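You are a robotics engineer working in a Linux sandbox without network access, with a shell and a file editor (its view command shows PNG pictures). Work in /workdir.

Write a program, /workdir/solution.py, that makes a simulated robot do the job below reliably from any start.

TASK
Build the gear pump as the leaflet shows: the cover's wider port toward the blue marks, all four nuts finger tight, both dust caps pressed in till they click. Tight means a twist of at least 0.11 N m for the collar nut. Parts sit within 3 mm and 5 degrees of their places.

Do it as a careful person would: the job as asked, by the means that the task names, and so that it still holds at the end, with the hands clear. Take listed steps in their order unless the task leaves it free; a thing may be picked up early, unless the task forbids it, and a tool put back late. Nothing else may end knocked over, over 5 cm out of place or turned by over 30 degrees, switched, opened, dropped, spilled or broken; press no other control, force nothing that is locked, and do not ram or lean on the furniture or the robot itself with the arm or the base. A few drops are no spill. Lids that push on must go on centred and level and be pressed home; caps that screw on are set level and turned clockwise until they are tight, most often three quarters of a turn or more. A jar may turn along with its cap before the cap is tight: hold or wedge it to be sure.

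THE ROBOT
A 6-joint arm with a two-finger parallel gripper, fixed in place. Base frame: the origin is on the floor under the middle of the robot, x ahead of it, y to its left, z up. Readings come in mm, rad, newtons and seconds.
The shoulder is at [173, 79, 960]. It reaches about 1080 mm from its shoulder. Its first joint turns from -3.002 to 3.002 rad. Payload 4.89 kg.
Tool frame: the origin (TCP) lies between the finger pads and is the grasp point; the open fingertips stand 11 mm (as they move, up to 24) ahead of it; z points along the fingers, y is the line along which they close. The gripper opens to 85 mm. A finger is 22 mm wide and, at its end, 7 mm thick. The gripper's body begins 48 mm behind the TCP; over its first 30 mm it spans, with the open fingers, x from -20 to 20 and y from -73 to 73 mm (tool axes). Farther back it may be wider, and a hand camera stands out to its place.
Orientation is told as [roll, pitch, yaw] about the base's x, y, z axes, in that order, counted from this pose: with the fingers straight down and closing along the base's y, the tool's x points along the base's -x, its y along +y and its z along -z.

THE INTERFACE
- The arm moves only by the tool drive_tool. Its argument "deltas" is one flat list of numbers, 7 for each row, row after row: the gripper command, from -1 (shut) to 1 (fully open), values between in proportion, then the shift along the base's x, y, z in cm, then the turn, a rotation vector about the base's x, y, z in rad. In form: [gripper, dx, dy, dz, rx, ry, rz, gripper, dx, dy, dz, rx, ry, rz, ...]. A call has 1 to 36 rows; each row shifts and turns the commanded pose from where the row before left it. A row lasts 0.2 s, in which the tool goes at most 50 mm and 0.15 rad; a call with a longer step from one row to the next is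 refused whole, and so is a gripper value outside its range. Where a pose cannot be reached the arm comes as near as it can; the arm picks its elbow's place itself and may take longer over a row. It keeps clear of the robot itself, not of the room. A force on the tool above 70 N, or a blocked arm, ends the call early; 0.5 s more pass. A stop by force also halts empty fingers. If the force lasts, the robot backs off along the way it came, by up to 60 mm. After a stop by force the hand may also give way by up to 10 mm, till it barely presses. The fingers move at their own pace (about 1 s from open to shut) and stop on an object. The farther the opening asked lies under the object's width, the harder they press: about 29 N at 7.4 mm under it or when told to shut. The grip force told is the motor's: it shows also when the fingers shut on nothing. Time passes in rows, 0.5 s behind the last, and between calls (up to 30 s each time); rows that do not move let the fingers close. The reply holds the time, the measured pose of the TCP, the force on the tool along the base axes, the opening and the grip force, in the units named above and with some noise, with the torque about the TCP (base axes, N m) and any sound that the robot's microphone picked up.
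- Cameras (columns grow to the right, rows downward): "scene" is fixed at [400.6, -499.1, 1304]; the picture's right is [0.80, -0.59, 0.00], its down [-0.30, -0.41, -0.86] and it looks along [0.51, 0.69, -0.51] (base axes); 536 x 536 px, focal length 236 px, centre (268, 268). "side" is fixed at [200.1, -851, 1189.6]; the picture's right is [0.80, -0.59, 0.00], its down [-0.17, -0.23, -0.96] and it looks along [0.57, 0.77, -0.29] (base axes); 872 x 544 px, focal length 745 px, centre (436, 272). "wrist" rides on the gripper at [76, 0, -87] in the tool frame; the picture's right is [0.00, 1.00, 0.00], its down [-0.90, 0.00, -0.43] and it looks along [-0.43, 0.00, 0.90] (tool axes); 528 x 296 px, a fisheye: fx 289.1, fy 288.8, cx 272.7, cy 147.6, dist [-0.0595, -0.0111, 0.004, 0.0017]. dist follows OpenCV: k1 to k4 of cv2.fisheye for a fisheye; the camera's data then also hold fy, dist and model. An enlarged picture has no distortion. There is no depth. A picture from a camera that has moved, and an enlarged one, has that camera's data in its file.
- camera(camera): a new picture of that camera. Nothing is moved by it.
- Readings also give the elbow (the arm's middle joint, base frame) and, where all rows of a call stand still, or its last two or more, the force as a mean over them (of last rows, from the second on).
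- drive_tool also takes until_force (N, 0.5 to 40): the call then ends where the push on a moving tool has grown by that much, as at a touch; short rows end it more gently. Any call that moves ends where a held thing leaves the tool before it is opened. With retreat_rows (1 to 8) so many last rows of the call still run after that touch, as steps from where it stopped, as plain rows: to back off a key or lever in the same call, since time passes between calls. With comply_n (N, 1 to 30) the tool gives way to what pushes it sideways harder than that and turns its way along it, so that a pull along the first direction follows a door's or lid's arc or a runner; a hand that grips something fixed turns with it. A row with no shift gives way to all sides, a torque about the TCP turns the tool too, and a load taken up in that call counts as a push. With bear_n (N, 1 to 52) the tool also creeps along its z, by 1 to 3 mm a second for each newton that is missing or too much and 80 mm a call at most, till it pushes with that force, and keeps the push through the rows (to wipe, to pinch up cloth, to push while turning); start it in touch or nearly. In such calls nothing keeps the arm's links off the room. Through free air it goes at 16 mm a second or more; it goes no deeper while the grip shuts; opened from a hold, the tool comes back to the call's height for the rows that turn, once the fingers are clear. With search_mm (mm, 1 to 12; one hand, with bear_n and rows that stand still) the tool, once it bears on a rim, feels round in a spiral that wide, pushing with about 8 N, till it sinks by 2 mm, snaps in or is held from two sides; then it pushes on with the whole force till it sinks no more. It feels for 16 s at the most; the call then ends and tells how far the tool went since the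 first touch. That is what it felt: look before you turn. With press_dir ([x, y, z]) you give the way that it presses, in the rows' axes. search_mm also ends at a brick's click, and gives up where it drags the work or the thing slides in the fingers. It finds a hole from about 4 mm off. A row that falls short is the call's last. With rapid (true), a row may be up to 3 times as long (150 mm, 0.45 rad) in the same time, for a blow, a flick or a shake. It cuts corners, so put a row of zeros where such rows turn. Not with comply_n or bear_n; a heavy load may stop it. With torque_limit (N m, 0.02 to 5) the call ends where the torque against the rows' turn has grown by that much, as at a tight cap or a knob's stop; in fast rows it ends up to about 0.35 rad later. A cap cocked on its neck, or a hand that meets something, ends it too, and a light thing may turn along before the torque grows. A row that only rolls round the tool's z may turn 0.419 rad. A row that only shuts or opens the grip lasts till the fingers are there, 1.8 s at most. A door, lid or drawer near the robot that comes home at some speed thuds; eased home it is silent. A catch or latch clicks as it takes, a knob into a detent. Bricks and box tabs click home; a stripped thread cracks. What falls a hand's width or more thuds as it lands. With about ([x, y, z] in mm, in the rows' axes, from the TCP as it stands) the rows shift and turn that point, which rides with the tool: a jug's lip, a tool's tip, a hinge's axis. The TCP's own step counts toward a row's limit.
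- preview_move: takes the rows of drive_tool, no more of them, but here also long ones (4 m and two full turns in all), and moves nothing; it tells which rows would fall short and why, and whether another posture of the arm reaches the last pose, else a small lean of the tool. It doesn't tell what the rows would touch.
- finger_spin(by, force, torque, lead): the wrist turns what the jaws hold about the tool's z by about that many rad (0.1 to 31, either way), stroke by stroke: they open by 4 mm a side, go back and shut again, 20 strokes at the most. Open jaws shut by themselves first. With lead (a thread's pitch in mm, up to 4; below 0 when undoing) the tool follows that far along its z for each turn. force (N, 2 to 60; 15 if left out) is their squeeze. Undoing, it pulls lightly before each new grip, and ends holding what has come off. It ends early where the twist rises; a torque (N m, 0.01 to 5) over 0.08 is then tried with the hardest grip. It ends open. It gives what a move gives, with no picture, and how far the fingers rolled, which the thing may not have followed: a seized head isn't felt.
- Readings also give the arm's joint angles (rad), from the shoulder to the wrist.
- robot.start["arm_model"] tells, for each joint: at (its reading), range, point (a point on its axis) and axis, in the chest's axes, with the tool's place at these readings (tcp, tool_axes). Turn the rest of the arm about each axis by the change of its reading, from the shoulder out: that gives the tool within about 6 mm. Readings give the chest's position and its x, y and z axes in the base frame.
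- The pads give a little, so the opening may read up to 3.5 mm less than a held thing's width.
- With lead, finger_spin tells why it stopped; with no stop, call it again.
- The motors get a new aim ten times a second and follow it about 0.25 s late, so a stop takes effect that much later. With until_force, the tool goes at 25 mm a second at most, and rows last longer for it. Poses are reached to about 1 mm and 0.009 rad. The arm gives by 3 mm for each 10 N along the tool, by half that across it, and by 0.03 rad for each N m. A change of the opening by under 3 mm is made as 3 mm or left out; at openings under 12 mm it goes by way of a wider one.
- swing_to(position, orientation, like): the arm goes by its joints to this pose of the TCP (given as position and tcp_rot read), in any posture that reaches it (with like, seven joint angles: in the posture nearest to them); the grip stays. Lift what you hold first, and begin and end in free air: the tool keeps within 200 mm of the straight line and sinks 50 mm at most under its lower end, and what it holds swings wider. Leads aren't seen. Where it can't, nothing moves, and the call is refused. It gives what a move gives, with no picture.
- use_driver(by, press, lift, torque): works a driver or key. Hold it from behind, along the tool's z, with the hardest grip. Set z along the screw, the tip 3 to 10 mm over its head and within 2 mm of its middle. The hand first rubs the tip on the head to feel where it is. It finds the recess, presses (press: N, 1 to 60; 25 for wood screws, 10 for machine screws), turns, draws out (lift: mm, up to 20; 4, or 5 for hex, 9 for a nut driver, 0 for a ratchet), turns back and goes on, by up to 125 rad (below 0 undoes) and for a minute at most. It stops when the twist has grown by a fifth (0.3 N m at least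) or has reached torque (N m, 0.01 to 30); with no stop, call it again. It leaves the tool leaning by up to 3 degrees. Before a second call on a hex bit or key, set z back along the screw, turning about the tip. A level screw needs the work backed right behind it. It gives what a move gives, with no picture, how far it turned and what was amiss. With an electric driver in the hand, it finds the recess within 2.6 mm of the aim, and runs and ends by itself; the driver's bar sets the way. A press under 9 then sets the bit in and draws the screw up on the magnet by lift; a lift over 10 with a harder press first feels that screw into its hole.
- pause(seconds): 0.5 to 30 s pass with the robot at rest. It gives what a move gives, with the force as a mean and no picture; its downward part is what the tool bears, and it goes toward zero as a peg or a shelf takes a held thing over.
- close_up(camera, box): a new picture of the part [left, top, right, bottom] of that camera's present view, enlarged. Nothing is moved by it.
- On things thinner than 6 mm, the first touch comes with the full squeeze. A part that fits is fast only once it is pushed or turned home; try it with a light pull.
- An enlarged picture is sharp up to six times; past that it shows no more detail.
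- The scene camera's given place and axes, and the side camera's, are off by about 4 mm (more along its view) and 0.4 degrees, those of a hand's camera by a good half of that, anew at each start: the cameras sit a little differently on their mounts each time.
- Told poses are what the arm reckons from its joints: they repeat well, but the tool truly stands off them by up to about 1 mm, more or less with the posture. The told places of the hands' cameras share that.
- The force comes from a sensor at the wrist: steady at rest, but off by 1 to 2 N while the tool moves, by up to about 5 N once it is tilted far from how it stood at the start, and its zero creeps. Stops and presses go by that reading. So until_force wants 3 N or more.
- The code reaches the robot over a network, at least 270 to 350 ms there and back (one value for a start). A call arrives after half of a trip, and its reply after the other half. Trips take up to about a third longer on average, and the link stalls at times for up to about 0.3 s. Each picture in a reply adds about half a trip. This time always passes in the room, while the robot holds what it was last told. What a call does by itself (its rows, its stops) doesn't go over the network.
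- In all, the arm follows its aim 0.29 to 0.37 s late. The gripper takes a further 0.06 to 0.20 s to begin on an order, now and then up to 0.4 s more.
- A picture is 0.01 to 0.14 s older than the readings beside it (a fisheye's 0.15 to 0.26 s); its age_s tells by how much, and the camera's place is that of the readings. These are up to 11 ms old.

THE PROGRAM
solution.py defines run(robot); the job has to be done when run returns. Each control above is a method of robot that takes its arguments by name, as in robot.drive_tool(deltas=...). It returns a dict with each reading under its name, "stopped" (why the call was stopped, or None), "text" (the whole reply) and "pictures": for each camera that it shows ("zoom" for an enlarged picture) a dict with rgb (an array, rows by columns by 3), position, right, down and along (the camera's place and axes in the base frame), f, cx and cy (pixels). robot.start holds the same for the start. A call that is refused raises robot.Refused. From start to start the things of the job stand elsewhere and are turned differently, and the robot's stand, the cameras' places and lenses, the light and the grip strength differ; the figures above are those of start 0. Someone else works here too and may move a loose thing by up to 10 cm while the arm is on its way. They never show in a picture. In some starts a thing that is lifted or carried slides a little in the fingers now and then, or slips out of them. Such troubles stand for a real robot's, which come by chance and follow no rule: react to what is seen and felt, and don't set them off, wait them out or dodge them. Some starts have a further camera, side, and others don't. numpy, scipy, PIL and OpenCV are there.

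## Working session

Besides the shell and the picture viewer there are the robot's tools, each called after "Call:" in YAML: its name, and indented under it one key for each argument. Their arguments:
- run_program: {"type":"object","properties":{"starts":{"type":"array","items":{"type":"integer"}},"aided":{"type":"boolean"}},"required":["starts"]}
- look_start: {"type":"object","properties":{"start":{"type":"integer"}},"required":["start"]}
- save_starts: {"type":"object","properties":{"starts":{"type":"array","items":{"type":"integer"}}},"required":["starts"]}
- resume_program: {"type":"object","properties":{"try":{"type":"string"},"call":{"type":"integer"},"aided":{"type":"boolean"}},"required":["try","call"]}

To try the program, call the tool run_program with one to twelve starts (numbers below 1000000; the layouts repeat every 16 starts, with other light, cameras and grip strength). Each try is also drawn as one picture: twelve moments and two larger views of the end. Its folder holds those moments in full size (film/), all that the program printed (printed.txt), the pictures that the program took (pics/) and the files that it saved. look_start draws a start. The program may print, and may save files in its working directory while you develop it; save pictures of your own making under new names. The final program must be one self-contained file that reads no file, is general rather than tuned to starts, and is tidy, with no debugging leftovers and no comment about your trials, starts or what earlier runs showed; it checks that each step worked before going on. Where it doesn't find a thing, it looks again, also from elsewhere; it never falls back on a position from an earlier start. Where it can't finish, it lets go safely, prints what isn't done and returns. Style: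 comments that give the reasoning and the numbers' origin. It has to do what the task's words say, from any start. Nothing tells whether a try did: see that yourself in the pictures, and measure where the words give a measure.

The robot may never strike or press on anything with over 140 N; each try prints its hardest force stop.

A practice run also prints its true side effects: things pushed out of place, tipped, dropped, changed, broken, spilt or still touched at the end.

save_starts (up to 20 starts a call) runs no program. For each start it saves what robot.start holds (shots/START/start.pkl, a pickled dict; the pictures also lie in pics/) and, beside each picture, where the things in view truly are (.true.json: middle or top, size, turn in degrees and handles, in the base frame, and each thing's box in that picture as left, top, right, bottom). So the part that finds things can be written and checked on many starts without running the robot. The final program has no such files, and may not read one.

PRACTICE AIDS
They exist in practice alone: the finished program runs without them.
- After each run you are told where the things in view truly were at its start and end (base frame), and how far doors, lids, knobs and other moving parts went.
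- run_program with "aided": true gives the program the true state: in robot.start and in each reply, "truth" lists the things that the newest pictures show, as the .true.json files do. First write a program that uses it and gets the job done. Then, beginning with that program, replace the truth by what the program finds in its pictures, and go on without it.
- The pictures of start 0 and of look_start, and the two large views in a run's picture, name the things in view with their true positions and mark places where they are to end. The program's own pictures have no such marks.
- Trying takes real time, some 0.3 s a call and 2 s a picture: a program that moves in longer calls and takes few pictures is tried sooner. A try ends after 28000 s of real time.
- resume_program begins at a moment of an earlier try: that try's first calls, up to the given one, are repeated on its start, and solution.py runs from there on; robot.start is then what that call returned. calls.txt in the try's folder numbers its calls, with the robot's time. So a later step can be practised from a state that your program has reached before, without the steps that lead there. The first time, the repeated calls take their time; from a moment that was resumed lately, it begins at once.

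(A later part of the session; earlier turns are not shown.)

```bash
cd /workdir; cut -c1-300 runs/018_start8/trace.txt | head -20
```

```text
  #255 t721 finger 0 {'by': 8, 'lead': 1.25, 'torque': 0.2} p [710.1 -16.3 883.6] d [ 0.2 -0.1 -1. ] r [    3     3 -1712] F [ 0.8 -0.3  0.1] T [0.05 0.12 0.03] w 21.1 0.1  ['fingers rolled: 7.994', 'strokes: 4']
  #256 t723 drive_ 5 {'until_force': 8} p [709.8 -16.3 918.4] d [-0.3  0.  -0.2] r [0 0 0] F [ 0.7 -0.4 -0.5] T [ 0.06  0.1  -0.01] w 21.1 0.1  
 fit0 on_seat collar nut s 0.99 d [-0.1  0.   6.4] r [ -3   1 383]
  #258 t728 drive_ 6  p [709.9 -16.3 922.3] d [-0.1  0.  -0.1] r [-5 -3 -4] F [ 0.3 -0.7 -0.1] T [0.12 0.04 0.02] w 21.1 0.2  
 fit1 reach_round collar nut s 0.99 d(tool) [ 0.19 -0.02  0.04] r [0 0 3]
  #260 t730 drive_ 2  p [709.9 -16.6 912.3] d [-0.3 -0.5 -0.1] r [-5 -3 -1] F [ 0.5 -0.3  1. ] T [0.05 0.07 0.01] w 21.1 0.1  
  #261 t732 drive_ 7 {'until_force': 4} p [709.8 -15.6 885.3] d [-0.3  0.4 -0.1] r [-5 -3 -1] F [ 0.6 -0.2  0.5] T [0.06 0.08 0.  ] w 21.1 0.0  
  #262 t797 finger 0 {'by': 31, 'lead': 1.25, 'torque': 0.2} p [710.1 -16.2 883.6] d [ 0.  -0.2 -1.8] r [   1   -1 -699] F [ 0.2 -0.4  0.1] T [ 0.06  0.04 -0.01] w 19.9 0.0  ['fingers rolled: 16.406', 'strokes: 6']
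  #263 t848 finger 0 {'by': 12, 'lead': 1.25, 'torque': 0.2} p [710.  -16.1 882.1] d [-0.1  0.1 -1.5] r [-14   7 584] F [ 0.4 -0.6  0.3] T [0.12 0.06 0.  ] w 19.9 0.1  ['fingers rolled: 12.008', 'strokes: 5']
  #264 t850 drive_ 5 {'until_force': 8} p [709.8 -16.1 916.7] d [-0.2  0.  -0.4] r [ 1 -1  0] F [ 0.5 -0.3  0.3] T [ 0.05  0.05 -0.01] w 19.9 0.1  
 fit2 on_seat collar nut s 1.00 d [-0.   0.1  0.7] r [ -3   1 264]
  #266 t854 drive_ 6  p [709.8 -16.3 916.7] d [-0.2  0.   0. ] r [4 0 1] F [ 0.1 -0.3  0.2] T [0.05 0.01 0.02] w 19.9 0.0  
 fit3 reach_round collar nut s 0.98 d(tool) [-0.   -0.08  0.03] r [0 0 0]
  #268 t856 drive_ 2  p [709.8 -16.5 906.6] d [-0.1 -0.3 -0.1] r [4 0 1] F [0.4 0.  0.4] T [0.03 0.05 0.02] w 19.9 0.1  
  #269 t859 drive_ 7 {'until_force': 4} p [710.2 -16.2 879.1] d [ 0.3  0.1 -0.6] r [4 0 1] F [ 0.2 -0.5  0.8] T [0.08 0.02 0.  ] w 19.9 0.0  
  #270 t883 finger 0 {'by': 31, 'lead': 1.25, 'torque': 0.2} p [709.9 -16.1 878.7] d [-0.   0.2 -1. ] r [   2    2 2719] F [ 0.3 -0.6  0.7] T [0.09 0.03 0.01] w 19.9 0.1 the twist at the wrist rose to the torque asked fo ['fingers rolled: 1.292', 'strokes: 3']
  #271 t886 drive_ 5 {'until_force': 8} p [709.6 -16.3 913.9] d [-0.3 -0.2  0.2] r [0 0 0] F [ 0.   0.  -0.3] T [0.   0.01 0.01] w 19.9 0.0  
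 fit4 on_seat collar nut s 1.00 d [-0.1  0.1 -0.2] r [  0  -2 878]
  #273 t889 drive_ 6  p [709.6 -16.1 915.9] d [-0.3  0.   0.1] r [-1  4  2] F [ 0.4 -0.1  0. ] T [0.02 0.05 0.01] w 19.9 0.0  
 fit5 reach_round collar nut s 1.00 d(tool) [-0.2   0.18  0.01] r [0 0 7]
```

```bash
cd /workdir && ls -la . src dev runs | head -120 && wc -l src/*.py
```

```text
.:
total 128
drwxr-xr-x  9 agent agent  4096 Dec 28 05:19 .
drwxr-xr-x 22 root  root   4096 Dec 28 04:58 ..
drwxr-xr-x  2 agent agent  4096 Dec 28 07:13 __pycache__
drwxr-xr-x  2 agent agent  4096 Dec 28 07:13 dev
drwxr-xr-x  2 agent agent  4096 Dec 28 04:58 pics
drwxr-xr-x 36 agent agent  4096 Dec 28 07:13 runs
drwxr-xr-x 26 agent agent  4096 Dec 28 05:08 shots
-rw-r--r--  1 agent agent 91281 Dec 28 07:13 solution.py
drwxr-xr-x  2 agent agent  4096 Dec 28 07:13 src
drwxr-xr-x  3 agent agent  4096 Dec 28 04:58 start0

dev:
total 172
drwxr-xr-x 2 agent agent 4096 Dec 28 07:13 .
drwxr-xr-x 9 agent agent 4096 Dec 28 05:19 ..
-rw-r--r-- 1 agent agent 2158 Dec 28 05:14 ba0.py
-rw-r--r-- 1 agent agent 1988 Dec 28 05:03 base0.py
-rw-r--r-- 1 agent agent 3041 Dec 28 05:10 base1.py
-rwxr-xr-x 1 agent agent  212 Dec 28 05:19 build.sh
-rw-r--r-- 1 agent agent 1640 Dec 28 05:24 dims.py
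-rw-r--r-- 1 agent agent 1683 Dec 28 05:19 e1.py
-rw-r--r-- 1 agent agent 1153 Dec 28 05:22 e2.py
-rw-r--r-- 1 agent agent  711 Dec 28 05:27 e3.py
-rw-r--r-- 1 agent agent  952 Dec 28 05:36 e4.py
-rw-r--r-- 1 agent agent 1156 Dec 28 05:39 e5.py
-rw-r--r-- 1 agent agent  375 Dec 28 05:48 e6.py
-rw-r--r-- 1 agent agent 1281 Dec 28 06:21 e7.py
-rw-r--r-- 1 agent agent  578 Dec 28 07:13 e8.py
-rw-r--r-- 1 agent agent 1286 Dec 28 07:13 e9.py
-rw-r--r-- 1 agent agent 2987 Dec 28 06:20 lib.py
-rw-r--r-- 1 agent agent  751 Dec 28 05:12 mont.py
-rw-r--r-- 1 agent agent 1574 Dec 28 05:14 ortho.py
-rw-r--r-- 1 agent agent   72 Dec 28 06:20 sf.py
-rw-r--r-- 1 agent agent  209 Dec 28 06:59 sv.py
-rw-r--r-- 1 agent agent  677 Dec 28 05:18 t1.py
-rw-r--r-- 1 agent agent  506 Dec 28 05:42 t10.py
-rw-r--r-- 1 agent agent 1491 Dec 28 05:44 t11.py
-rw-r--r-- 1 agent agent  802 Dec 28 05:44 t12.py
-rw-r--r-- 1 agent agent  676 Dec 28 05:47 t13.py
-rw-r--r-- 1 agent agent 2481 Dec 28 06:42 t14.py
-rw-r--r-- 1 agent agent  777 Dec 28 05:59 t15.py
-rw-r--r-- 1 agent agent 1127 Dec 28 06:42 t16.py
-rw-r--r-- 1 agent agent  783 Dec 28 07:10 t17.py
-rw-r--r-- 1 agent agent  645 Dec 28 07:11 t18.py
-rw-r--r-- 1 agent agent 3238 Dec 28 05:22 t2.py
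-rw-r--r-- 1 agent agent 1054 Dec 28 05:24 t3.py
-rw-r--r-- 1 agent agent 2886 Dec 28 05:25 t4.py
-rw-r--r-- 1 agent agent  320 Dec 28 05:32 t5.py
-rw-r--r-- 1 agent agent  230 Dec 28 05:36 t6.py
-rw-r--r-- 1 agent agent  216 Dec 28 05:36 t7.py
-rw-r--r-- 1 agent agent  441 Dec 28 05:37 t8.py
-rw-r--r-- 1 agent agent 1088 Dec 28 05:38 t9.py
-rw-r--r-- 1 agent agent  240 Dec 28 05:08 truth.py
-rw-r--r-- 1 agent agent 1511 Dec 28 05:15 v1.py
-rw-r--r-- 1 agent agent 5134 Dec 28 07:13 x_dbg.py

runs:
total 144
drwxr-xr-x 36 agent agent 4096 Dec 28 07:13 .
drwxr-xr-x  9 agent agent 4096 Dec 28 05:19 ..
drwxr-xr-x  4 agent agent 4096 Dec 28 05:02 002_start0
drwxr-xr-x  4 agent agent 4096 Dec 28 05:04 003_start0
drwxr-xr-x  4 agent agent 4096 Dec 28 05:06 004_start0
drwxr-xr-x  4 agent agent 4096 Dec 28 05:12 006_start1
drwxr-xr-x  4 agent agent 4096 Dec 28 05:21 007_start17
drwxr-xr-x  4 agent agent 4096 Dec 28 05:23 008_start17
drwxr-xr-x  4 agent agent 4096 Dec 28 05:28 009_start0
drwxr-xr-x  4 agent agent 4096 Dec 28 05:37 010_start0
drwxr-xr-x  4 agent agent 4096 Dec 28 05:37 010_start1
drwxr-xr-x  4 agent agent 4096 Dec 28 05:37 010_start2
drwxr-xr-x  4 agent agent 4096 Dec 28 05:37 010_start3
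drwxr-xr-x  4 agent agent 4096 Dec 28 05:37 010_start4
drwxr-xr-x  4 agent agent 4096 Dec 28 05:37 010_start5
drwxr-xr-x  4 agent agent 4096 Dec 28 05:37 010_start6
drwxr-xr-x  4 agent agent 4096 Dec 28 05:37 010_start7
drwxr-xr-x  4 agent agent 4096 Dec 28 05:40 011_start18
drwxr-xr-x  4 agent agent 4096 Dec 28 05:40 011_start19
drwxr-xr-x  4 agent agent 4096 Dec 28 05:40 011_start21
drwxr-xr-x  4 agent agent 4096 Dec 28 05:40 011_start24
drwxr-xr-x  4 agent agent 4096 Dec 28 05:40 011_start25
drwxr-xr-x  4 agent agent 4096 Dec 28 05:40 011_start28
drwxr-xr-x  4 agent agent 4096 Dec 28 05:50 012_start1
drwxr-xr-x  4 agent agent 4096 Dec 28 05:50 012_start2
drwxr-xr-x  4 agent agent 4096 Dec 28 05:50 012_start3
drwxr-xr-x  4 agent agent 4096 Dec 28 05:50 012_start5
drwxr-xr-x  4 agent agent 4096 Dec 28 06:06 013_start1
drwxr-xr-x  4 agent agent 4096 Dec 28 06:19 014_start1
drwxr-xr-x  4 agent agent 4096 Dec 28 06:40 015_start11
drwxr-xr-x  4 agent agent 4096 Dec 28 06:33 015_start15
drwxr-xr-x  4 agent agent 4096 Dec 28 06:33 015_start3
drwxr-xr-x  4 agent agent 4096 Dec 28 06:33 015_start8
drwxr-xr-x  4 agent agent 4096 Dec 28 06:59 016_start8
drwxr-xr-x  4 agent agent 4096 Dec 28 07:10 017_start8
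drwxr-xr-x  4 agent agent 4096 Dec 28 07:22 018_start8

src:
total 116
drwxr-xr-x 2 agent agent  4096 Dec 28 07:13 .
drwxr-xr-x 9 agent agent  4096 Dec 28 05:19 ..
-rw-r--r-- 1 agent agent  1571 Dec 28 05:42 a_head.py
-rw-r--r-- 1 agent agent 14007 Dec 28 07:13 b_shapes.py
-rw-r--r-- 1 agent agent 11765 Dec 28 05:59 c_vision.py
-rw-r--r-- 1 agent agent  8930 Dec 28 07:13 d_arm.py
-rw-r--r-- 1 agent agent 12347 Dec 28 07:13 e_scene.py
-rw-r--r-- 1 agent agent 11094 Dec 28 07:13 f_cell.py
-rw-r--r-- 1 agent agent  4461 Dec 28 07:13 g_grips.py
-rw-r--r-- 1 agent agent 11598 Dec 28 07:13 h_handle.py
-rw-r--r-- 1 agent agent  9796 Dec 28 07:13 i_build.py
-rw-r--r-- 1 agent agent   366 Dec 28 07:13 z_run.py
   63 src/a_head.py
  274 src/b_shapes.py
  215 src/c_vision.py
  168 src/d_arm.py
  218 src/e_scene.py
  211 src/f_cell.py
   83 src/g_grips.py
  204 src/h_handle.py
  193 src/i_build.py
   11 src/z_run.py
 1640 total
```

```bash
cd /workdir && cat src/a_head.py src/b_shapes.py
```

```text
"""Build the gear pump: find each part with the hand camera, set it in the leaflet's order, check it.

Lengths are in mm, angles in rad, forces in N.  A pose is a 4 x 4 matrix in the base frame unless
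its name says otherwise.  Every part's own z is its upward axis when built in, with 0 at its foot.
"""
import functools
import itertools

import cv2
import numpy as np
from scipy.spatial.transform import Rotation

X, Y, Z = np.eye(3)


# ------------------------------------------------------------------------------------- geometry

def turn(vector):
    return Rotation.from_rotvec(vector).as_matrix()


def turn_vector(matrix):
    return Rotation.from_matrix(matrix[:3, :3]).as_rotvec()


def pose(point=(0, 0, 0), axes=np.eye(3)):
    result = np.eye(4)
    result[:3, :3], result[:3, 3] = axes, point
    return result


def inverse(frame):
    return pose(-frame[:3, :3].T @ frame[:3, 3], frame[:3, :3].T)


def carry(frame, points):
    """Points given in `frame`, told in the frame that `frame` stands in."""
    return np.asarray(points, float) @ frame[:3, :3].T + frame[:3, 3]


def shifted(frame, vector):
    return pose(frame[:3, 3] + vector, frame[:3, :3])


def heading(vector):
    return np.arctan2(vector[1], vector[0])


def level(angle):
    return np.array([np.cos(angle), np.sin(angle), 0.0])


def wrap(angle, period=2 * np.pi):
    return (angle + period / 2) % period - period / 2


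def length(vector):
    return np.linalg.norm(vector, axis=-1)


def angle_between(a, b):
    return np.arccos(np.clip(a @ b / (length(a) * length(b)), -1, 1))


# --------------------------------------------------------------------------------------- shapes

def circle(radius, x=0.0, y=0.0):
    a = np.linspace(0, 2 * np.pi, max(24, int(6 * radius)), endpoint=False)
    return np.c_[x + radius * np.cos(a), y + radius * np.sin(a)]


def oblong(half_x, half_y, corner, x=0.0, y=0.0):
    points = []
    for k, (sx, sy) in enumerate(((1, 1), (-1, 1), (-1, -1), (1, -1))):
        for a in (k + np.linspace(0, 1, 6)) * np.pi / 2:
            points.append((x + sx * (half_x - corner) + corner * np.cos(a),
                           y + sy * (half_y - corner) + corner * np.sin(a)))
    return np.array(points)


def hexagon(flats):
    """Two flats face along y."""
    return np.array([level(a)[:2] for a in np.arange(6) * np.pi / 3]) * flats / np.sqrt(3)


def toothed():
    """Ten teeth, one of them along x; a flank is given as (radius, half width)."""
    flank = [(9.3, 1.55), (11.75, 1.75), (13.5, 1.4), (15.0, 0.6)]
    tooth = np.array([(r, -w, 0) for r, w in flank] + [(r, w, 0) for r, w in flank[::-1]])
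    return np.vstack([tooth @ turn(Z * k * np.pi / 5).T for k in range(10)])[:, :2]


def cavity(radius, apart):
    """Two overlapping bores."""
    half = np.pi - np.arccos(apart / radius)
    arc = np.array([level(a)[:2] * radius + (apart, 0) for a in np.linspace(-half, half, 60)[:-1]])
    return np.vstack([arc, -arc])


def lattice(low, high, spacing):
    """Points that fill a box, its faces included."""
    ticks = [np.linspace(a, b, int(np.ceil((b - a) / spacing)) + 1) for a, b in zip(low, high)]
    return np.stack(np.meshgrid(*ticks), -1).reshape(-1, len(ticks))


def through_box(points, rays, low, high):
    """How far along each ray it enters and leaves the box."""
    hits = (np.array([low, high])[:, None] - points) / np.where(np.abs(rays) < 1e-9, 1e-9, rays)
    return np.maximum(hits.min(0).max(1), 0.6), hits.max(0).min(1)


class Prism:
    """An outline drawn out from `low` to `high`, with through holes and bevelled ends."""

    def __init__(self, outline, low, high, holes=(), bevel=(0, 0), marks=()):
        self.outline, self.low, self.high = outline, low, high
        self.holes, self.bevel, self.marks = holes, bevel, marks


class Shape:
    """A union of prisms that can tell which of its edges a camera sees."""
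    CELL = 0.25

    def __init__(self, *prisms, spacing=1.0):
        self.prisms, self.spacing = prisms, spacing
        self.cuts = np.unique([z for p in prisms for z in (p.low, p.high)]).astype(float)
        self.half = np.abs(np.vstack([p.outline for p in prisms])).max(axis=0)
        self.height = self.cuts[-1]
        self.middle = Z * (self.cuts[0] + self.cuts[-1]) / 2
        self.radius = length(np.r_[self.half, self.height - self.middle[2]])
        self.rims = np.vstack([rim for p in prisms for rim in self._rims(p)])
        self.slabs = np.array([self._slab(z) for z in (self.cuts[1:] + self.cuts[:-1]) / 2])
        self.corners = [np.vstack([np.c_[p.outline, np.full(len(p.outline), z)] for z in (p.low, p.high)])
                        for p in prisms]
        cells = lattice(np.r_[-self.half, self.cuts[0]] + 0.5, np.r_[self.half, self.height] - 0.5, 1.3 * spacing)
        self.filling = cells[self.contains(cells)]

    def walls(self):
        """For each prism, points all over its outer wall."""
        return [np.array([np.r_[xy, z] for xy in self._samples(p.outline, 0.5)[0]
                          for z in np.linspace(p.low + p.bevel[0] / 2, p.high - p.bevel[1] / 2,
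                                               int(2 * (p.high - p.low)) + 2)]) for p in self.prisms]

    @staticmethod
    def _samples(loop, spacing):
        """Evenly spread points of a closed line, and its direction at each."""
        sides = np.roll(loop, -1, axis=0) - loop
        ends = np.cumsum(length(sides))
        count = max(12, int(ends[-1] / spacing))
        at = (np.arange(count) + 0.5) * ends[-1] / count
        k = np.searchsorted(ends, at)
        along = sides[k] / length(sides[k])[:, None]
        return loop[k] + sides[k] - along * (ends[k] - at)[:, None], along

    def _rims(self, prism):
        """Rows of: point, direction, and the normals of the two faces that meet there."""
        loops = [(prism.outline, 1)] + [(h, -1) for h in prism.holes] + [(m, 0) for m in prism.marks]
        for loop, side in loops:
            xy, along = self._samples(loop, self.spacing)
            flat = np.zeros((len(xy), 1))
            wall = side * np.c_[along[:, 1], -along[:, 0], flat]
            for z, up, bevel in ((prism.low, -1, prism.bevel[0]), (prism.high, 1, prism.bevel[1])):
                point, face = np.c_[xy, flat + z], np.c_[flat, flat, flat + up]
                if side == 1 and bevel:
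                    slope = (wall + face) / np.sqrt(2)
                    yield np.c_[point - wall * bevel, along, flat, face, slope]
                    yield np.c_[point - face * bevel, along, flat, wall, slope]
                elif side or up == 1:
                    yield np.c_[point, along, flat, face, wall if side == 1 else face]

    def _slab(self, z):
        """The section at height z as a raster, a cell thinner so that no face hides itself."""
        raster = np.zeros((2 * self.half[::-1] / self.CELL).astype(int) + 9, np.uint8)
        for prism in (p for p in self.prisms if p.low < z < p.high):
            for loop, value in [(prism.outline, 1)] + [(h, 0) for h in prism.holes]:
                cells = (loop + self.half) / self.CELL + 4
                cv2.fillPoly(raster, [np.round(cells * 16).astype(np.int32)], value, shift=4)
        return cv2.erode(raster, np.ones((5, 5), np.uint8)).astype(bool)

    def contains(self, points):
        slab = np.searchsorted(self.cuts, points[..., 2]) - 1
        near = (slab >= 0) & (slab < len(self.slabs)) & (np.abs(points[..., :2]) < self.half).all(-1)
        cell = ((points[near][:, :2] + self.half) / self.CELL + 4.5).astype(int)
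        near[near] = self.slabs[slab[near], cell[:, 1], cell[:, 0]]
        return near

    def hides(self, points, eye):
        """Which of the points (own frame) lie behind this shape for a camera at `eye`."""
        ray = (eye - points) / length(eye - points)[:, None]
        enter, leave = through_box(points, ray, np.r_[-self.half, self.cuts[0]], np.r_[self.half, self.height])
        hidden = leave > enter
        if hidden.any():
            span = (leave - enter)[hidden, None]
            steps = enter[hidden, None] + span * np.linspace(0, 1, int(min(span.max(), 70)) + 3)
            marched = points[hidden, None] + ray[hidden, None] * steps[..., None]
            hidden[hidden] = self.contains(marched).any(axis=1)
        return hidden

    def edges(self, eye):
        """Points and directions of the rims and outlines that are seen from `eye` (own frame)."""
        ray = (eye - self.rims[:, :3]) / length(eye - self.rims[:, :3])[:, None]
        facing = np.maximum((ray * self.rims[:, 6:9]).sum(1), (ray * self.rims[:, 9:]).sum(1)) > 0.06
        found = [self.rims[facing, :6]]
        for prism in self.prisms:
            sides = np.roll(prism.outline, -1, axis=0) - prism.outline
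            to_eye = eye[:2] - prism.outline
            front = sides[:, 1] * to_eye[:, 0] > sides[:, 0] * to_eye[:, 1]
            for corner in prism.outline[front != np.roll(front, 1)]:
                steep = length(eye[:2] - corner) / length(eye - np.r_[corner, prism.high])
                step = self.spacing / max(steep, 0.05)
                zs = np.arange(prism.low + prism.bevel[0] + step / 2, prism.high - prism.bevel[1], step)
                found.append(np.array([np.r_[corner, z, Z] for z in zs]).reshape(-1, 6))
        found = np.vstack(found)
        found = found[~self.hides(found[:, :3], eye)]
        return found[:, :3], found[:, 3:]


# ---------------------------------------------------------------------------------------- parts

# Colours, as the logarithms of red / green and blue / green less those of the bench's paint.
UNSEEN, GREEN, GREY, WARM, RED, BLUE = range(6)
HUES = [(GREY, 0.22, 0.15), (WARM, 0.45, -0.2), (WARM, 0.4, -0.7), (RED, 1.1, 0.0), (BLUE, -0.3, 0.6)]


class Kind:
    """A sort of thing, and how it is gripped when it stands the right way up.

    The fingers close along its own y on `width`, their tips at its own height `tips`.  It looks the
    same after a turn by `period` (0 if round).  On its side it rests on the rim `lying`: that rim's
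    height and radius, and the angle by which the top end droops.
    """

    def __init__(self, name, shape, colour, period, width=0.0, tips=0.0, lying=None, reversible=False):
        self.name, self.shape, self.colour, self.period = name, shape, colour, period
        self.width, self.tips, self.reversible = width, tips, reversible
        self.rests = {"standing": np.eye(4)}
        if lying:
            at, radius, droop = lying
            axes = turn(Y * droop) @ np.c_[Y, Z, X]
            self.rests["lying"] = pose(axes @ (0, radius, -at), axes)
        if width and not reversible:
            self.rests["inverted"] = pose(Z * shape.height, turn(X * np.pi))


# All sizes were measured on enlarged pictures of the parts, rectified onto their faces.  The pump's
# frame has its origin on top of the base plate, between the bores, and x toward the blue marks.
STUDS = [(34, 20), (-34, -20), (34, -20), (-34, 20)]  # crosswise, the order for the nuts
STUD_TOP = 76.1
DOWEL, BORE = 36.0, 12.75
BENCH = 740.0  # height of the bench top
DECK = 46.0  # top of the base plate over the bench
WIDE_PORT, NARROW_PORT = 13.3, -13.9
RACK_TOP = 38.7
TOOTH = np.pi / 5
PLATE = oblong(43.8, 28.9, 7)
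STUD_HOLES = [circle(4.4, x, y) for x, y in STUDS]
PLATE_HOLES = STUD_HOLES + [circle(4.25, x) for x in (DOWEL, -DOWEL)]


def shaft_gear(below):
    return Shape(Prism(circle(6), 0, below, bevel=(1.5, 0)), Prism(toothed(), below, below + 19.6),
                 Prism(circle(6), below + 19.6, below + 46.5, bevel=(0, 1.5)))


def plate(height, **details):
    return Shape(Prism(PLATE, 0, height, **details), spacing=1.5)


def dust_cap(plug, flange, head):
    return Shape(Prism(circle(plug), 0, 8.5, bevel=(1.3, 0)), Prism(circle(flange), 8.5, 10.5),
                 Prism(circle(head), 10.5, 22.9), spacing=0.8)


FIXTURE = Kind("base", Shape(
    Prism(oblong(95.1, 50.2, 7), -DECK, -38.2, marks=[oblong(8, 25, 2, 82), oblong(18, 7, 2, 52, 41.4)]),
    *[Prism(oblong(10.6, 29.7, 1, x), -38.2, -19.2) for x in (52.8, -52.8)],
    Prism(oblong(65.9, 32.7, 10), -19.2, 0,
          holes=[circle(r, side * x) for r, x in ((4.1, DOWEL), (6.2, BORE)) for side in (1, -1)]),
    *[Prism(circle(8.8, x), 0, 1.5) for x in (56, -56)],
    *[Prism(circle(3.7, x, y), 0, STUD_TOP, bevel=(0, 1.3)) for x, y in STUDS], spacing=1.5), GREY, 2 * np.pi)
FIXTURE.rests["standing"] = pose(Z * DECK)
RACK = Kind("rack", Shape(Prism(oblong(97.3, 22.5, 2), 0, RACK_TOP, holes=[
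    circle(r, x) for r, x in ((6.6, -71.3), (6.6, -15.7), (4.9, 32.3), (4.9, 74.3))]), spacing=2), WARM, 2 * np.pi)
PIN = Kind("dowel pin", Shape(Prism(circle(4), 0, 61, bevel=(1.5, 1.5)), spacing=0.7), GREY, 0,
           width=8, tips=46, lying=(30.5, 4, 0), reversible=True)
DRIVE = Kind("drive gear", shaft_gear(32.7), GREY, TOOTH, width=12, tips=59, lying=(42.5, 14.4, 0))
IDLER = Kind("idler gear", shaft_gear(12.7), GREY, TOOTH, width=12, tips=39, lying=(22.5, 14.4, 0))
THICK = Kind("thick housing", plate(19.9, holes=PLATE_HOLES + [cavity(15.43, BORE)]), GREY, np.pi,
             width=57.8, tips=4, reversible=True)
THIN = Kind("thin housing", plate(10, holes=PLATE_HOLES + [cavity(15.43, BORE)]), GREY, np.pi,
            width=57.8, tips=1.5, reversible=True)
CENTRE = Kind("centre plate", plate(10, holes=PLATE_HOLES + [circle(6.27, x) for x in (BORE, -BORE)]), WARM, np.pi,
              width=57.8, tips=1.5, reversible=True)
COVER = Kind("cover", plate(23.7, holes=STUD_HOLES, marks=[
    circle(r, x) for r, x in ((9.5, WIDE_PORT), (12.7, WIDE_PORT), (6.7, NARROW_PORT), (10.15, NARROW_PORT))]),
    GREY, 2 * np.pi, width=57.8, tips=6)
NARROW = Kind("narrow gear", Shape(Prism(toothed(), 0, 9.5, holes=[circle(6.4)])), GREY, TOOTH,
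              width=28.9, tips=1.8, reversible=True)
NUT = Kind("collar nut", Shape(Prism(circle(8.55), 0, 1.75), Prism(hexagon(13), 1.75, 16.4, holes=[circle(4)]),
                               spacing=0.7), WARM, np.pi / 3, width=13, tips=4.5, lying=(1.75, 8.55, 0.14))
BLUE_CAP = Kind("blue cap", dust_cap(9.2, 11.5, 9.7), BLUE, 0, width=19.4, tips=12, lying=(10.5, 11.5, 0.14))
RED_CAP = Kind("red cap", dust_cap(6.5, 8.95, 7.4), RED, 0, width=14.8, tips=12, lying=(10.5, 8.95, 0.12))
PLATES, SHAFTS, CAPS = (THICK, THIN, CENTRE, COVER), (DRIVE, IDLER), (BLUE_CAP, RED_CAP)
# What the rack holds: the kind, the hole's place along the rack, and the height of the part's foot.
RACK_HOLES = [(DRIVE, -71.3, RACK_TOP - 32.7), (IDLER, -15.7, RACK_TOP - 12.7), (PIN, 32.3, 5.0), (PIN, 74.3, 5.0)]


class Thing:
    """A thing at a pose.  How well pictures bear it out, from 0 to 1: by its `edges`, and in all."""

    def __init__(self, kind, frame, rest="standing", support=0.0):
        self.kind, self.shape, self.frame, self.rest = kind, kind.shape, frame, rest
        self.support = self.edges = support

    @property
    def middle(self):
        return carry(self.frame, self.shape.middle)

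    @property
    def blocks(self):
        return [carry(self.frame, corners) for corners in self.shape.corners]

    @property
    def top(self):
        return max(block[:, 2].max() for block in self.blocks)

    @property
    def on_bench(self):
        return min(block[:, 2].min() for block in self.blocks) < BENCH + 2.5

    def points(self, count):
        return carry(self.frame, self.shape.filling[::len(self.shape.filling) // count + 1])

    def hides(self, points, eye):
        back = inverse(self.frame)
        return self.shape.hides(carry(back, points), carry(back, eye))
```

```bash
cd /workdir && cat src/i_build.py src/z_run.py
```

```text
# ------------------------------------------------------------------------------------- the pump

# The leaflet's steps: the part, and the place of its foot in the pump's frame.
STEPS = [(PIN, DOWEL, 0, -14.2), (PIN, -DOWEL, 0, -14.2), (DRIVE, BORE, 0, -32.7), (IDLER, -BORE, 0, -12.7),
         (THICK, 0, 0, 0), (CENTRE, 0, 0, 20), (NARROW, BORE, 0, 30), (NARROW, -BORE, 0, 30), (THIN, 0, 0, 30),
         (COVER, 0, 0, 40), *[(NUT, x, y, 63.7) for x, y in STUDS],
         (BLUE_CAP, WIDE_PORT, 0, 55.2), (RED_CAP, NARROW_PORT, 0, 55.2)]
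# How far over its seat a part rests until it is screwed or pressed home.
PERCH = {NUT: 7.5, BLUE_CAP: 1.7, RED_CAP: 1.7}
PITCH = 1.25  # of the M8 studs
TIGHT = 0.2  # N m: the 0.11 asked for, with room for the sensor's drift and the thread's own drag


class Builder(Handler):
    """Follows the leaflet, and finds its way back to it after a trouble."""

    def wanted(self):
        kinds = [step[0] for step in STEPS[len(self.built):]]
        return {step[0]: kinds.count(step[0]) for step in STEPS}

    def locate(self, kind):
        """The nearest loose part of that kind, as it is seen from close by."""
        alike = next((group for group in (PLATES, SHAFTS) if kind in group), [kind])
        for thing in sorted(self.loose, key=lambda t: (t.kind is not kind, length(t.middle - self.arm.foot))):
            if thing.kind in alike:
                thing = self.look(thing)
                if thing.kind is kind:
                    return thing
        raise Trouble(f"no {kind.name} is to be seen")

    def seat(self, kind, place):
        """Where the part is to sit; a gear so turned that it meshes with its mate."""
        yaw = 0.0
        if kind is NARROW:  # taken across its teeth, each of the pair turns the hand by a quarter of a tooth
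            yaw = TOOTH / 4
        if kind is IDLER or (kind is NARROW and self.built[-1].kind is NARROW):
            yaw = TOOTH / 2 - heading((inverse(self.fixture.frame) @ self.built[-1].frame)[:3, 0])
        return self.fixture.frame @ pose(place, turn(Z * yaw))

    def on_seat(self, kind, seat, views, heights):
        """The part as it best fits the pictures at one of these heights over its seat, at any turn."""
        turns = (0,) if kind in PLATES else yaws(kind, "standing", 1.6)
        spread = [0.3, 0.3, 1.5, 0.01, 0.01, 0.005 if kind in PLATES else 0.08 * bool(kind.period)]
        found = [fit(kind.shape, seat @ pose(Z * height, turn(Z * yaw)), views, spread, self.solids())
                 for height in heights for yaw in turns]
        frame, support = max(found, key=lambda item: item[1])
        return Thing(kind, frame, support=support)

    def confirm(self, kind, seat, heights):
        """The part, which the hand has just left, as it is seen on the pump."""
        view = self.arm.picture(carry(seat, kind.shape.middle), kind.shape.radius + 10)
        thing = self.on_seat(kind, seat, [view], heights)
        if thing.support < 0.55 or not -2 < thing.frame[2, 3] - seat[2, 3] < max(heights) + 2:
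            raise Trouble(f"the {kind.name} is not seen on its seat")
        return thing

    def insert(self, target):
        """Lower the held part onto its seat, or as far as it goes unscrewed and unpressed."""
        arm, kind = self.arm, self.held.kind
        rest = shifted(target, Z * PERCH.get(kind, 0))

        def short():
            if (arm.tool @ self.held.frame)[2, 3] > rest[2, 3] + 1.5:
                self.check_held()  # it may only have slid
            return (arm.tool @ self.held.frame)[2, 3] - rest[2, 3] > 2

        self.bring(target, self.fixture.top + 12 - target[2, 3])
        self.lower(rest[:3, 3] - Z * 2.5, 5 if kind in PERCH else 10)
        if short() and kind.period == TOOTH:  # its teeth may stand on its mate's
            for angle in (0.16, -0.16, 0):
                turned = nudged(rest, np.r_[0, 0, 0, Z * angle], rest[:3, 3]) @ inverse(self.held.frame)
                arm.go(shifted(turned, Z * (arm.tool[2, 3] - turned[2, 3])), swing=0.04, rest=2, bear_n=6)
        if short():  # feel round for the hole
            arm.go(arm.aim, rest=2, bear_n=14, search_mm=3)
        if short():
            raise Trouble(f"the {kind.name} does not go down to its seat")

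    def place(self, kind, seat):
        """Fetch the part, by way of a free spot if it cannot be built in as it lies, and set it in."""
        for _ in range(6):
            thing = self.locate(kind)
            plan = thing.rest == "standing" and self.plan(thing, upright_grips(kind), likes(kind, seat))
            if plan:
                self.take(plan)
                self.insert(plan.target)
                if kind is NUT:  # start the thread while the fingers still hold the nut level
                    self.arm.spin(by=8, lead=PITCH, torque=TIGHT)
                self.let_go(35)
                return self.confirm(kind, plan.target, np.arange(PERCH.get(kind, 0), -1, -2.5))
            self.shift(thing)
        raise Trouble(f"the {kind.name} does not come to stand where it can be taken")

    def screw_down(self, nut, seat):
        """Turn a nut that is on its stud until it is tight on the cover."""
        grip = upright_grips(NUT)[0]
        for _ in range(4):
            frames = likes(NUT, shifted(seat, Z * (nut.frame[2, 3] - seat[2, 3])) @ pose(
                axes=turn(Z * heading((inverse(seat) @ nut.frame)[:3, 0]))))
            source = min(frames, key=lambda frame: length(turn_vector(frame @ grip.frame @ inverse(self.arm.aim))))
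            self.reach_round(nut, source, grip, 4)
            # 31 rad at the most; the last of the thread is left to a call of its own.
            tight = self.arm.spin(by=31, lead=PITCH, torque=TIGHT) or self.arm.spin(by=12, lead=PITCH, torque=TIGHT)
            self.let_go(35)
            nut = self.confirm(NUT, seat, (0, 2.5, 5, 7.5))
            if tight and nut.frame[2, 3] < seat[2, 3] + 1.5:
                return nut
        raise Trouble("a nut does not come down tight on the cover")

    def press_home(self, cap, seat):
        """Press on a cap with the shut fingers until it clicks."""
        arm, tips = self.arm, pose(Z * fingertip(0))
        top = carry(seat, Z * cap.shape.height)
        self.travel(pose(top + Z * (15 + tips[2, 3]), hand_axes(heading(arm.aim[:3, 1]) - np.pi / 2)), opening=0)
        arm.heard.clear()
        free = arm.force[2]
        # The arm gives about 0.5 mm to the newton.  Push fits take 45 N at the most.
        for push in range(2, 34, 2):
            self.move(self.aimed(tips, top - Z * push), stride=3, rest=2)
            if arm.heard or arm.force[2] - free > 50:
                break
        self.move(shifted(arm.aim, -Z * 2), rest=2)
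        left = (arm.tool @ tips)[2, 3] - top[2]
        self.move(self.aimed(tips, top + Z * 35), stride=10, rest=1)
        # With no click under 50 N, it is home only if it clicked as it was set in.
        if not arm.heard and left > 0.7:
            raise Trouble(f"the {cap.kind.name} does not click; it stands {left:.1f} mm proud")
        return self.confirm(cap.kind, seat, (0,))

    def find_again(self, kind, seat, place):
        """Look for what is missing: on the pump, round `place`, then everywhere.

        Returns the part if it has come to rest on its seat.
        """
        if place is not None and length((place - seat[:3, 3])[:2]) < 60:
            guess = Thing(kind, shifted(seat, Z * 10))
            first = self.view_of(guess, 30)
            views = [first, self.view_of(guess, 30, first)]
            thing = self.on_seat(kind, seat, views, np.arange(0, self.fixture.top - seat[2, 3] + 2, 2.5))
            if thing.support > 0.55:
                if thing.frame[2, 3] < seat[2, 3] + PERCH.get(kind, 0) + 2:
                    return thing
                self.loose.append(thing)
        if place is not None and len(self.loose) + len(self.built) < len(STEPS):
            self.seek(self.wanted(), place)
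        if place is None or len(self.loose) + len(self.built) < len(STEPS):
            self.survey(self.wanted())
        return None

    def do_step(self, kind, place, trouble):
        """One step of the leaflet; after a trouble with it, first take stock."""
        thing, seat = None, self.seat(kind, place)
        if trouble:
            if trouble.thing in self.loose:
                self.loose.remove(trouble.thing)
            self.get_clear()
            thing = self.find_again(kind, seat, trouble.thing.middle if trouble.thing else self.arm.tool[:3, 3])
        thing = thing or self.place(kind, seat)
        if kind is NUT:
            thing = self.screw_down(thing, seat)
        if kind in CAPS:
            thing = self.press_home(thing, seat)
        self.built.append(thing)

    def build(self):
        for _ in range(3):
            try:
                self.survey(self.wanted())
                break
            except Trouble as trouble:
                print(f"Looking again: {trouble}.")
        if not self.fixture:
            raise Trouble("the fixture was not found")
        for kind, *place in STEPS:
            trouble = None
            for _ in range(12):
                try:
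                    self.do_step(kind, place, trouble)
                    break
                except Trouble as new:
                    trouble = new
                    print(f"Trouble with the {kind.name}: {trouble}.")
            else:
                raise trouble

    def retire(self):
        """End with empty fingers, well over everything."""
        try:
            self.get_clear()
        except Trouble:
            self.arm.go(self.arm.aim, opening=self.arm.opening + 7, rest=2)
        self.arm.go(*self.within_reach([shifted(self.arm.aim, Z * max(0, BENCH + 260 - self.arm.aim[2, 3]))]))


def run(robot):
    builder = Builder(robot)
    try:
        builder.build()
        print("The pump is built: the nuts are tight and the caps are home.")
    except (Trouble, robot.Refused) as trouble:
        left = ", ".join(step[0].name for step in STEPS[len(builder.built):])
        print(f"Stopped: {trouble}.  Not built in: {left}.")
    builder.retire()
```

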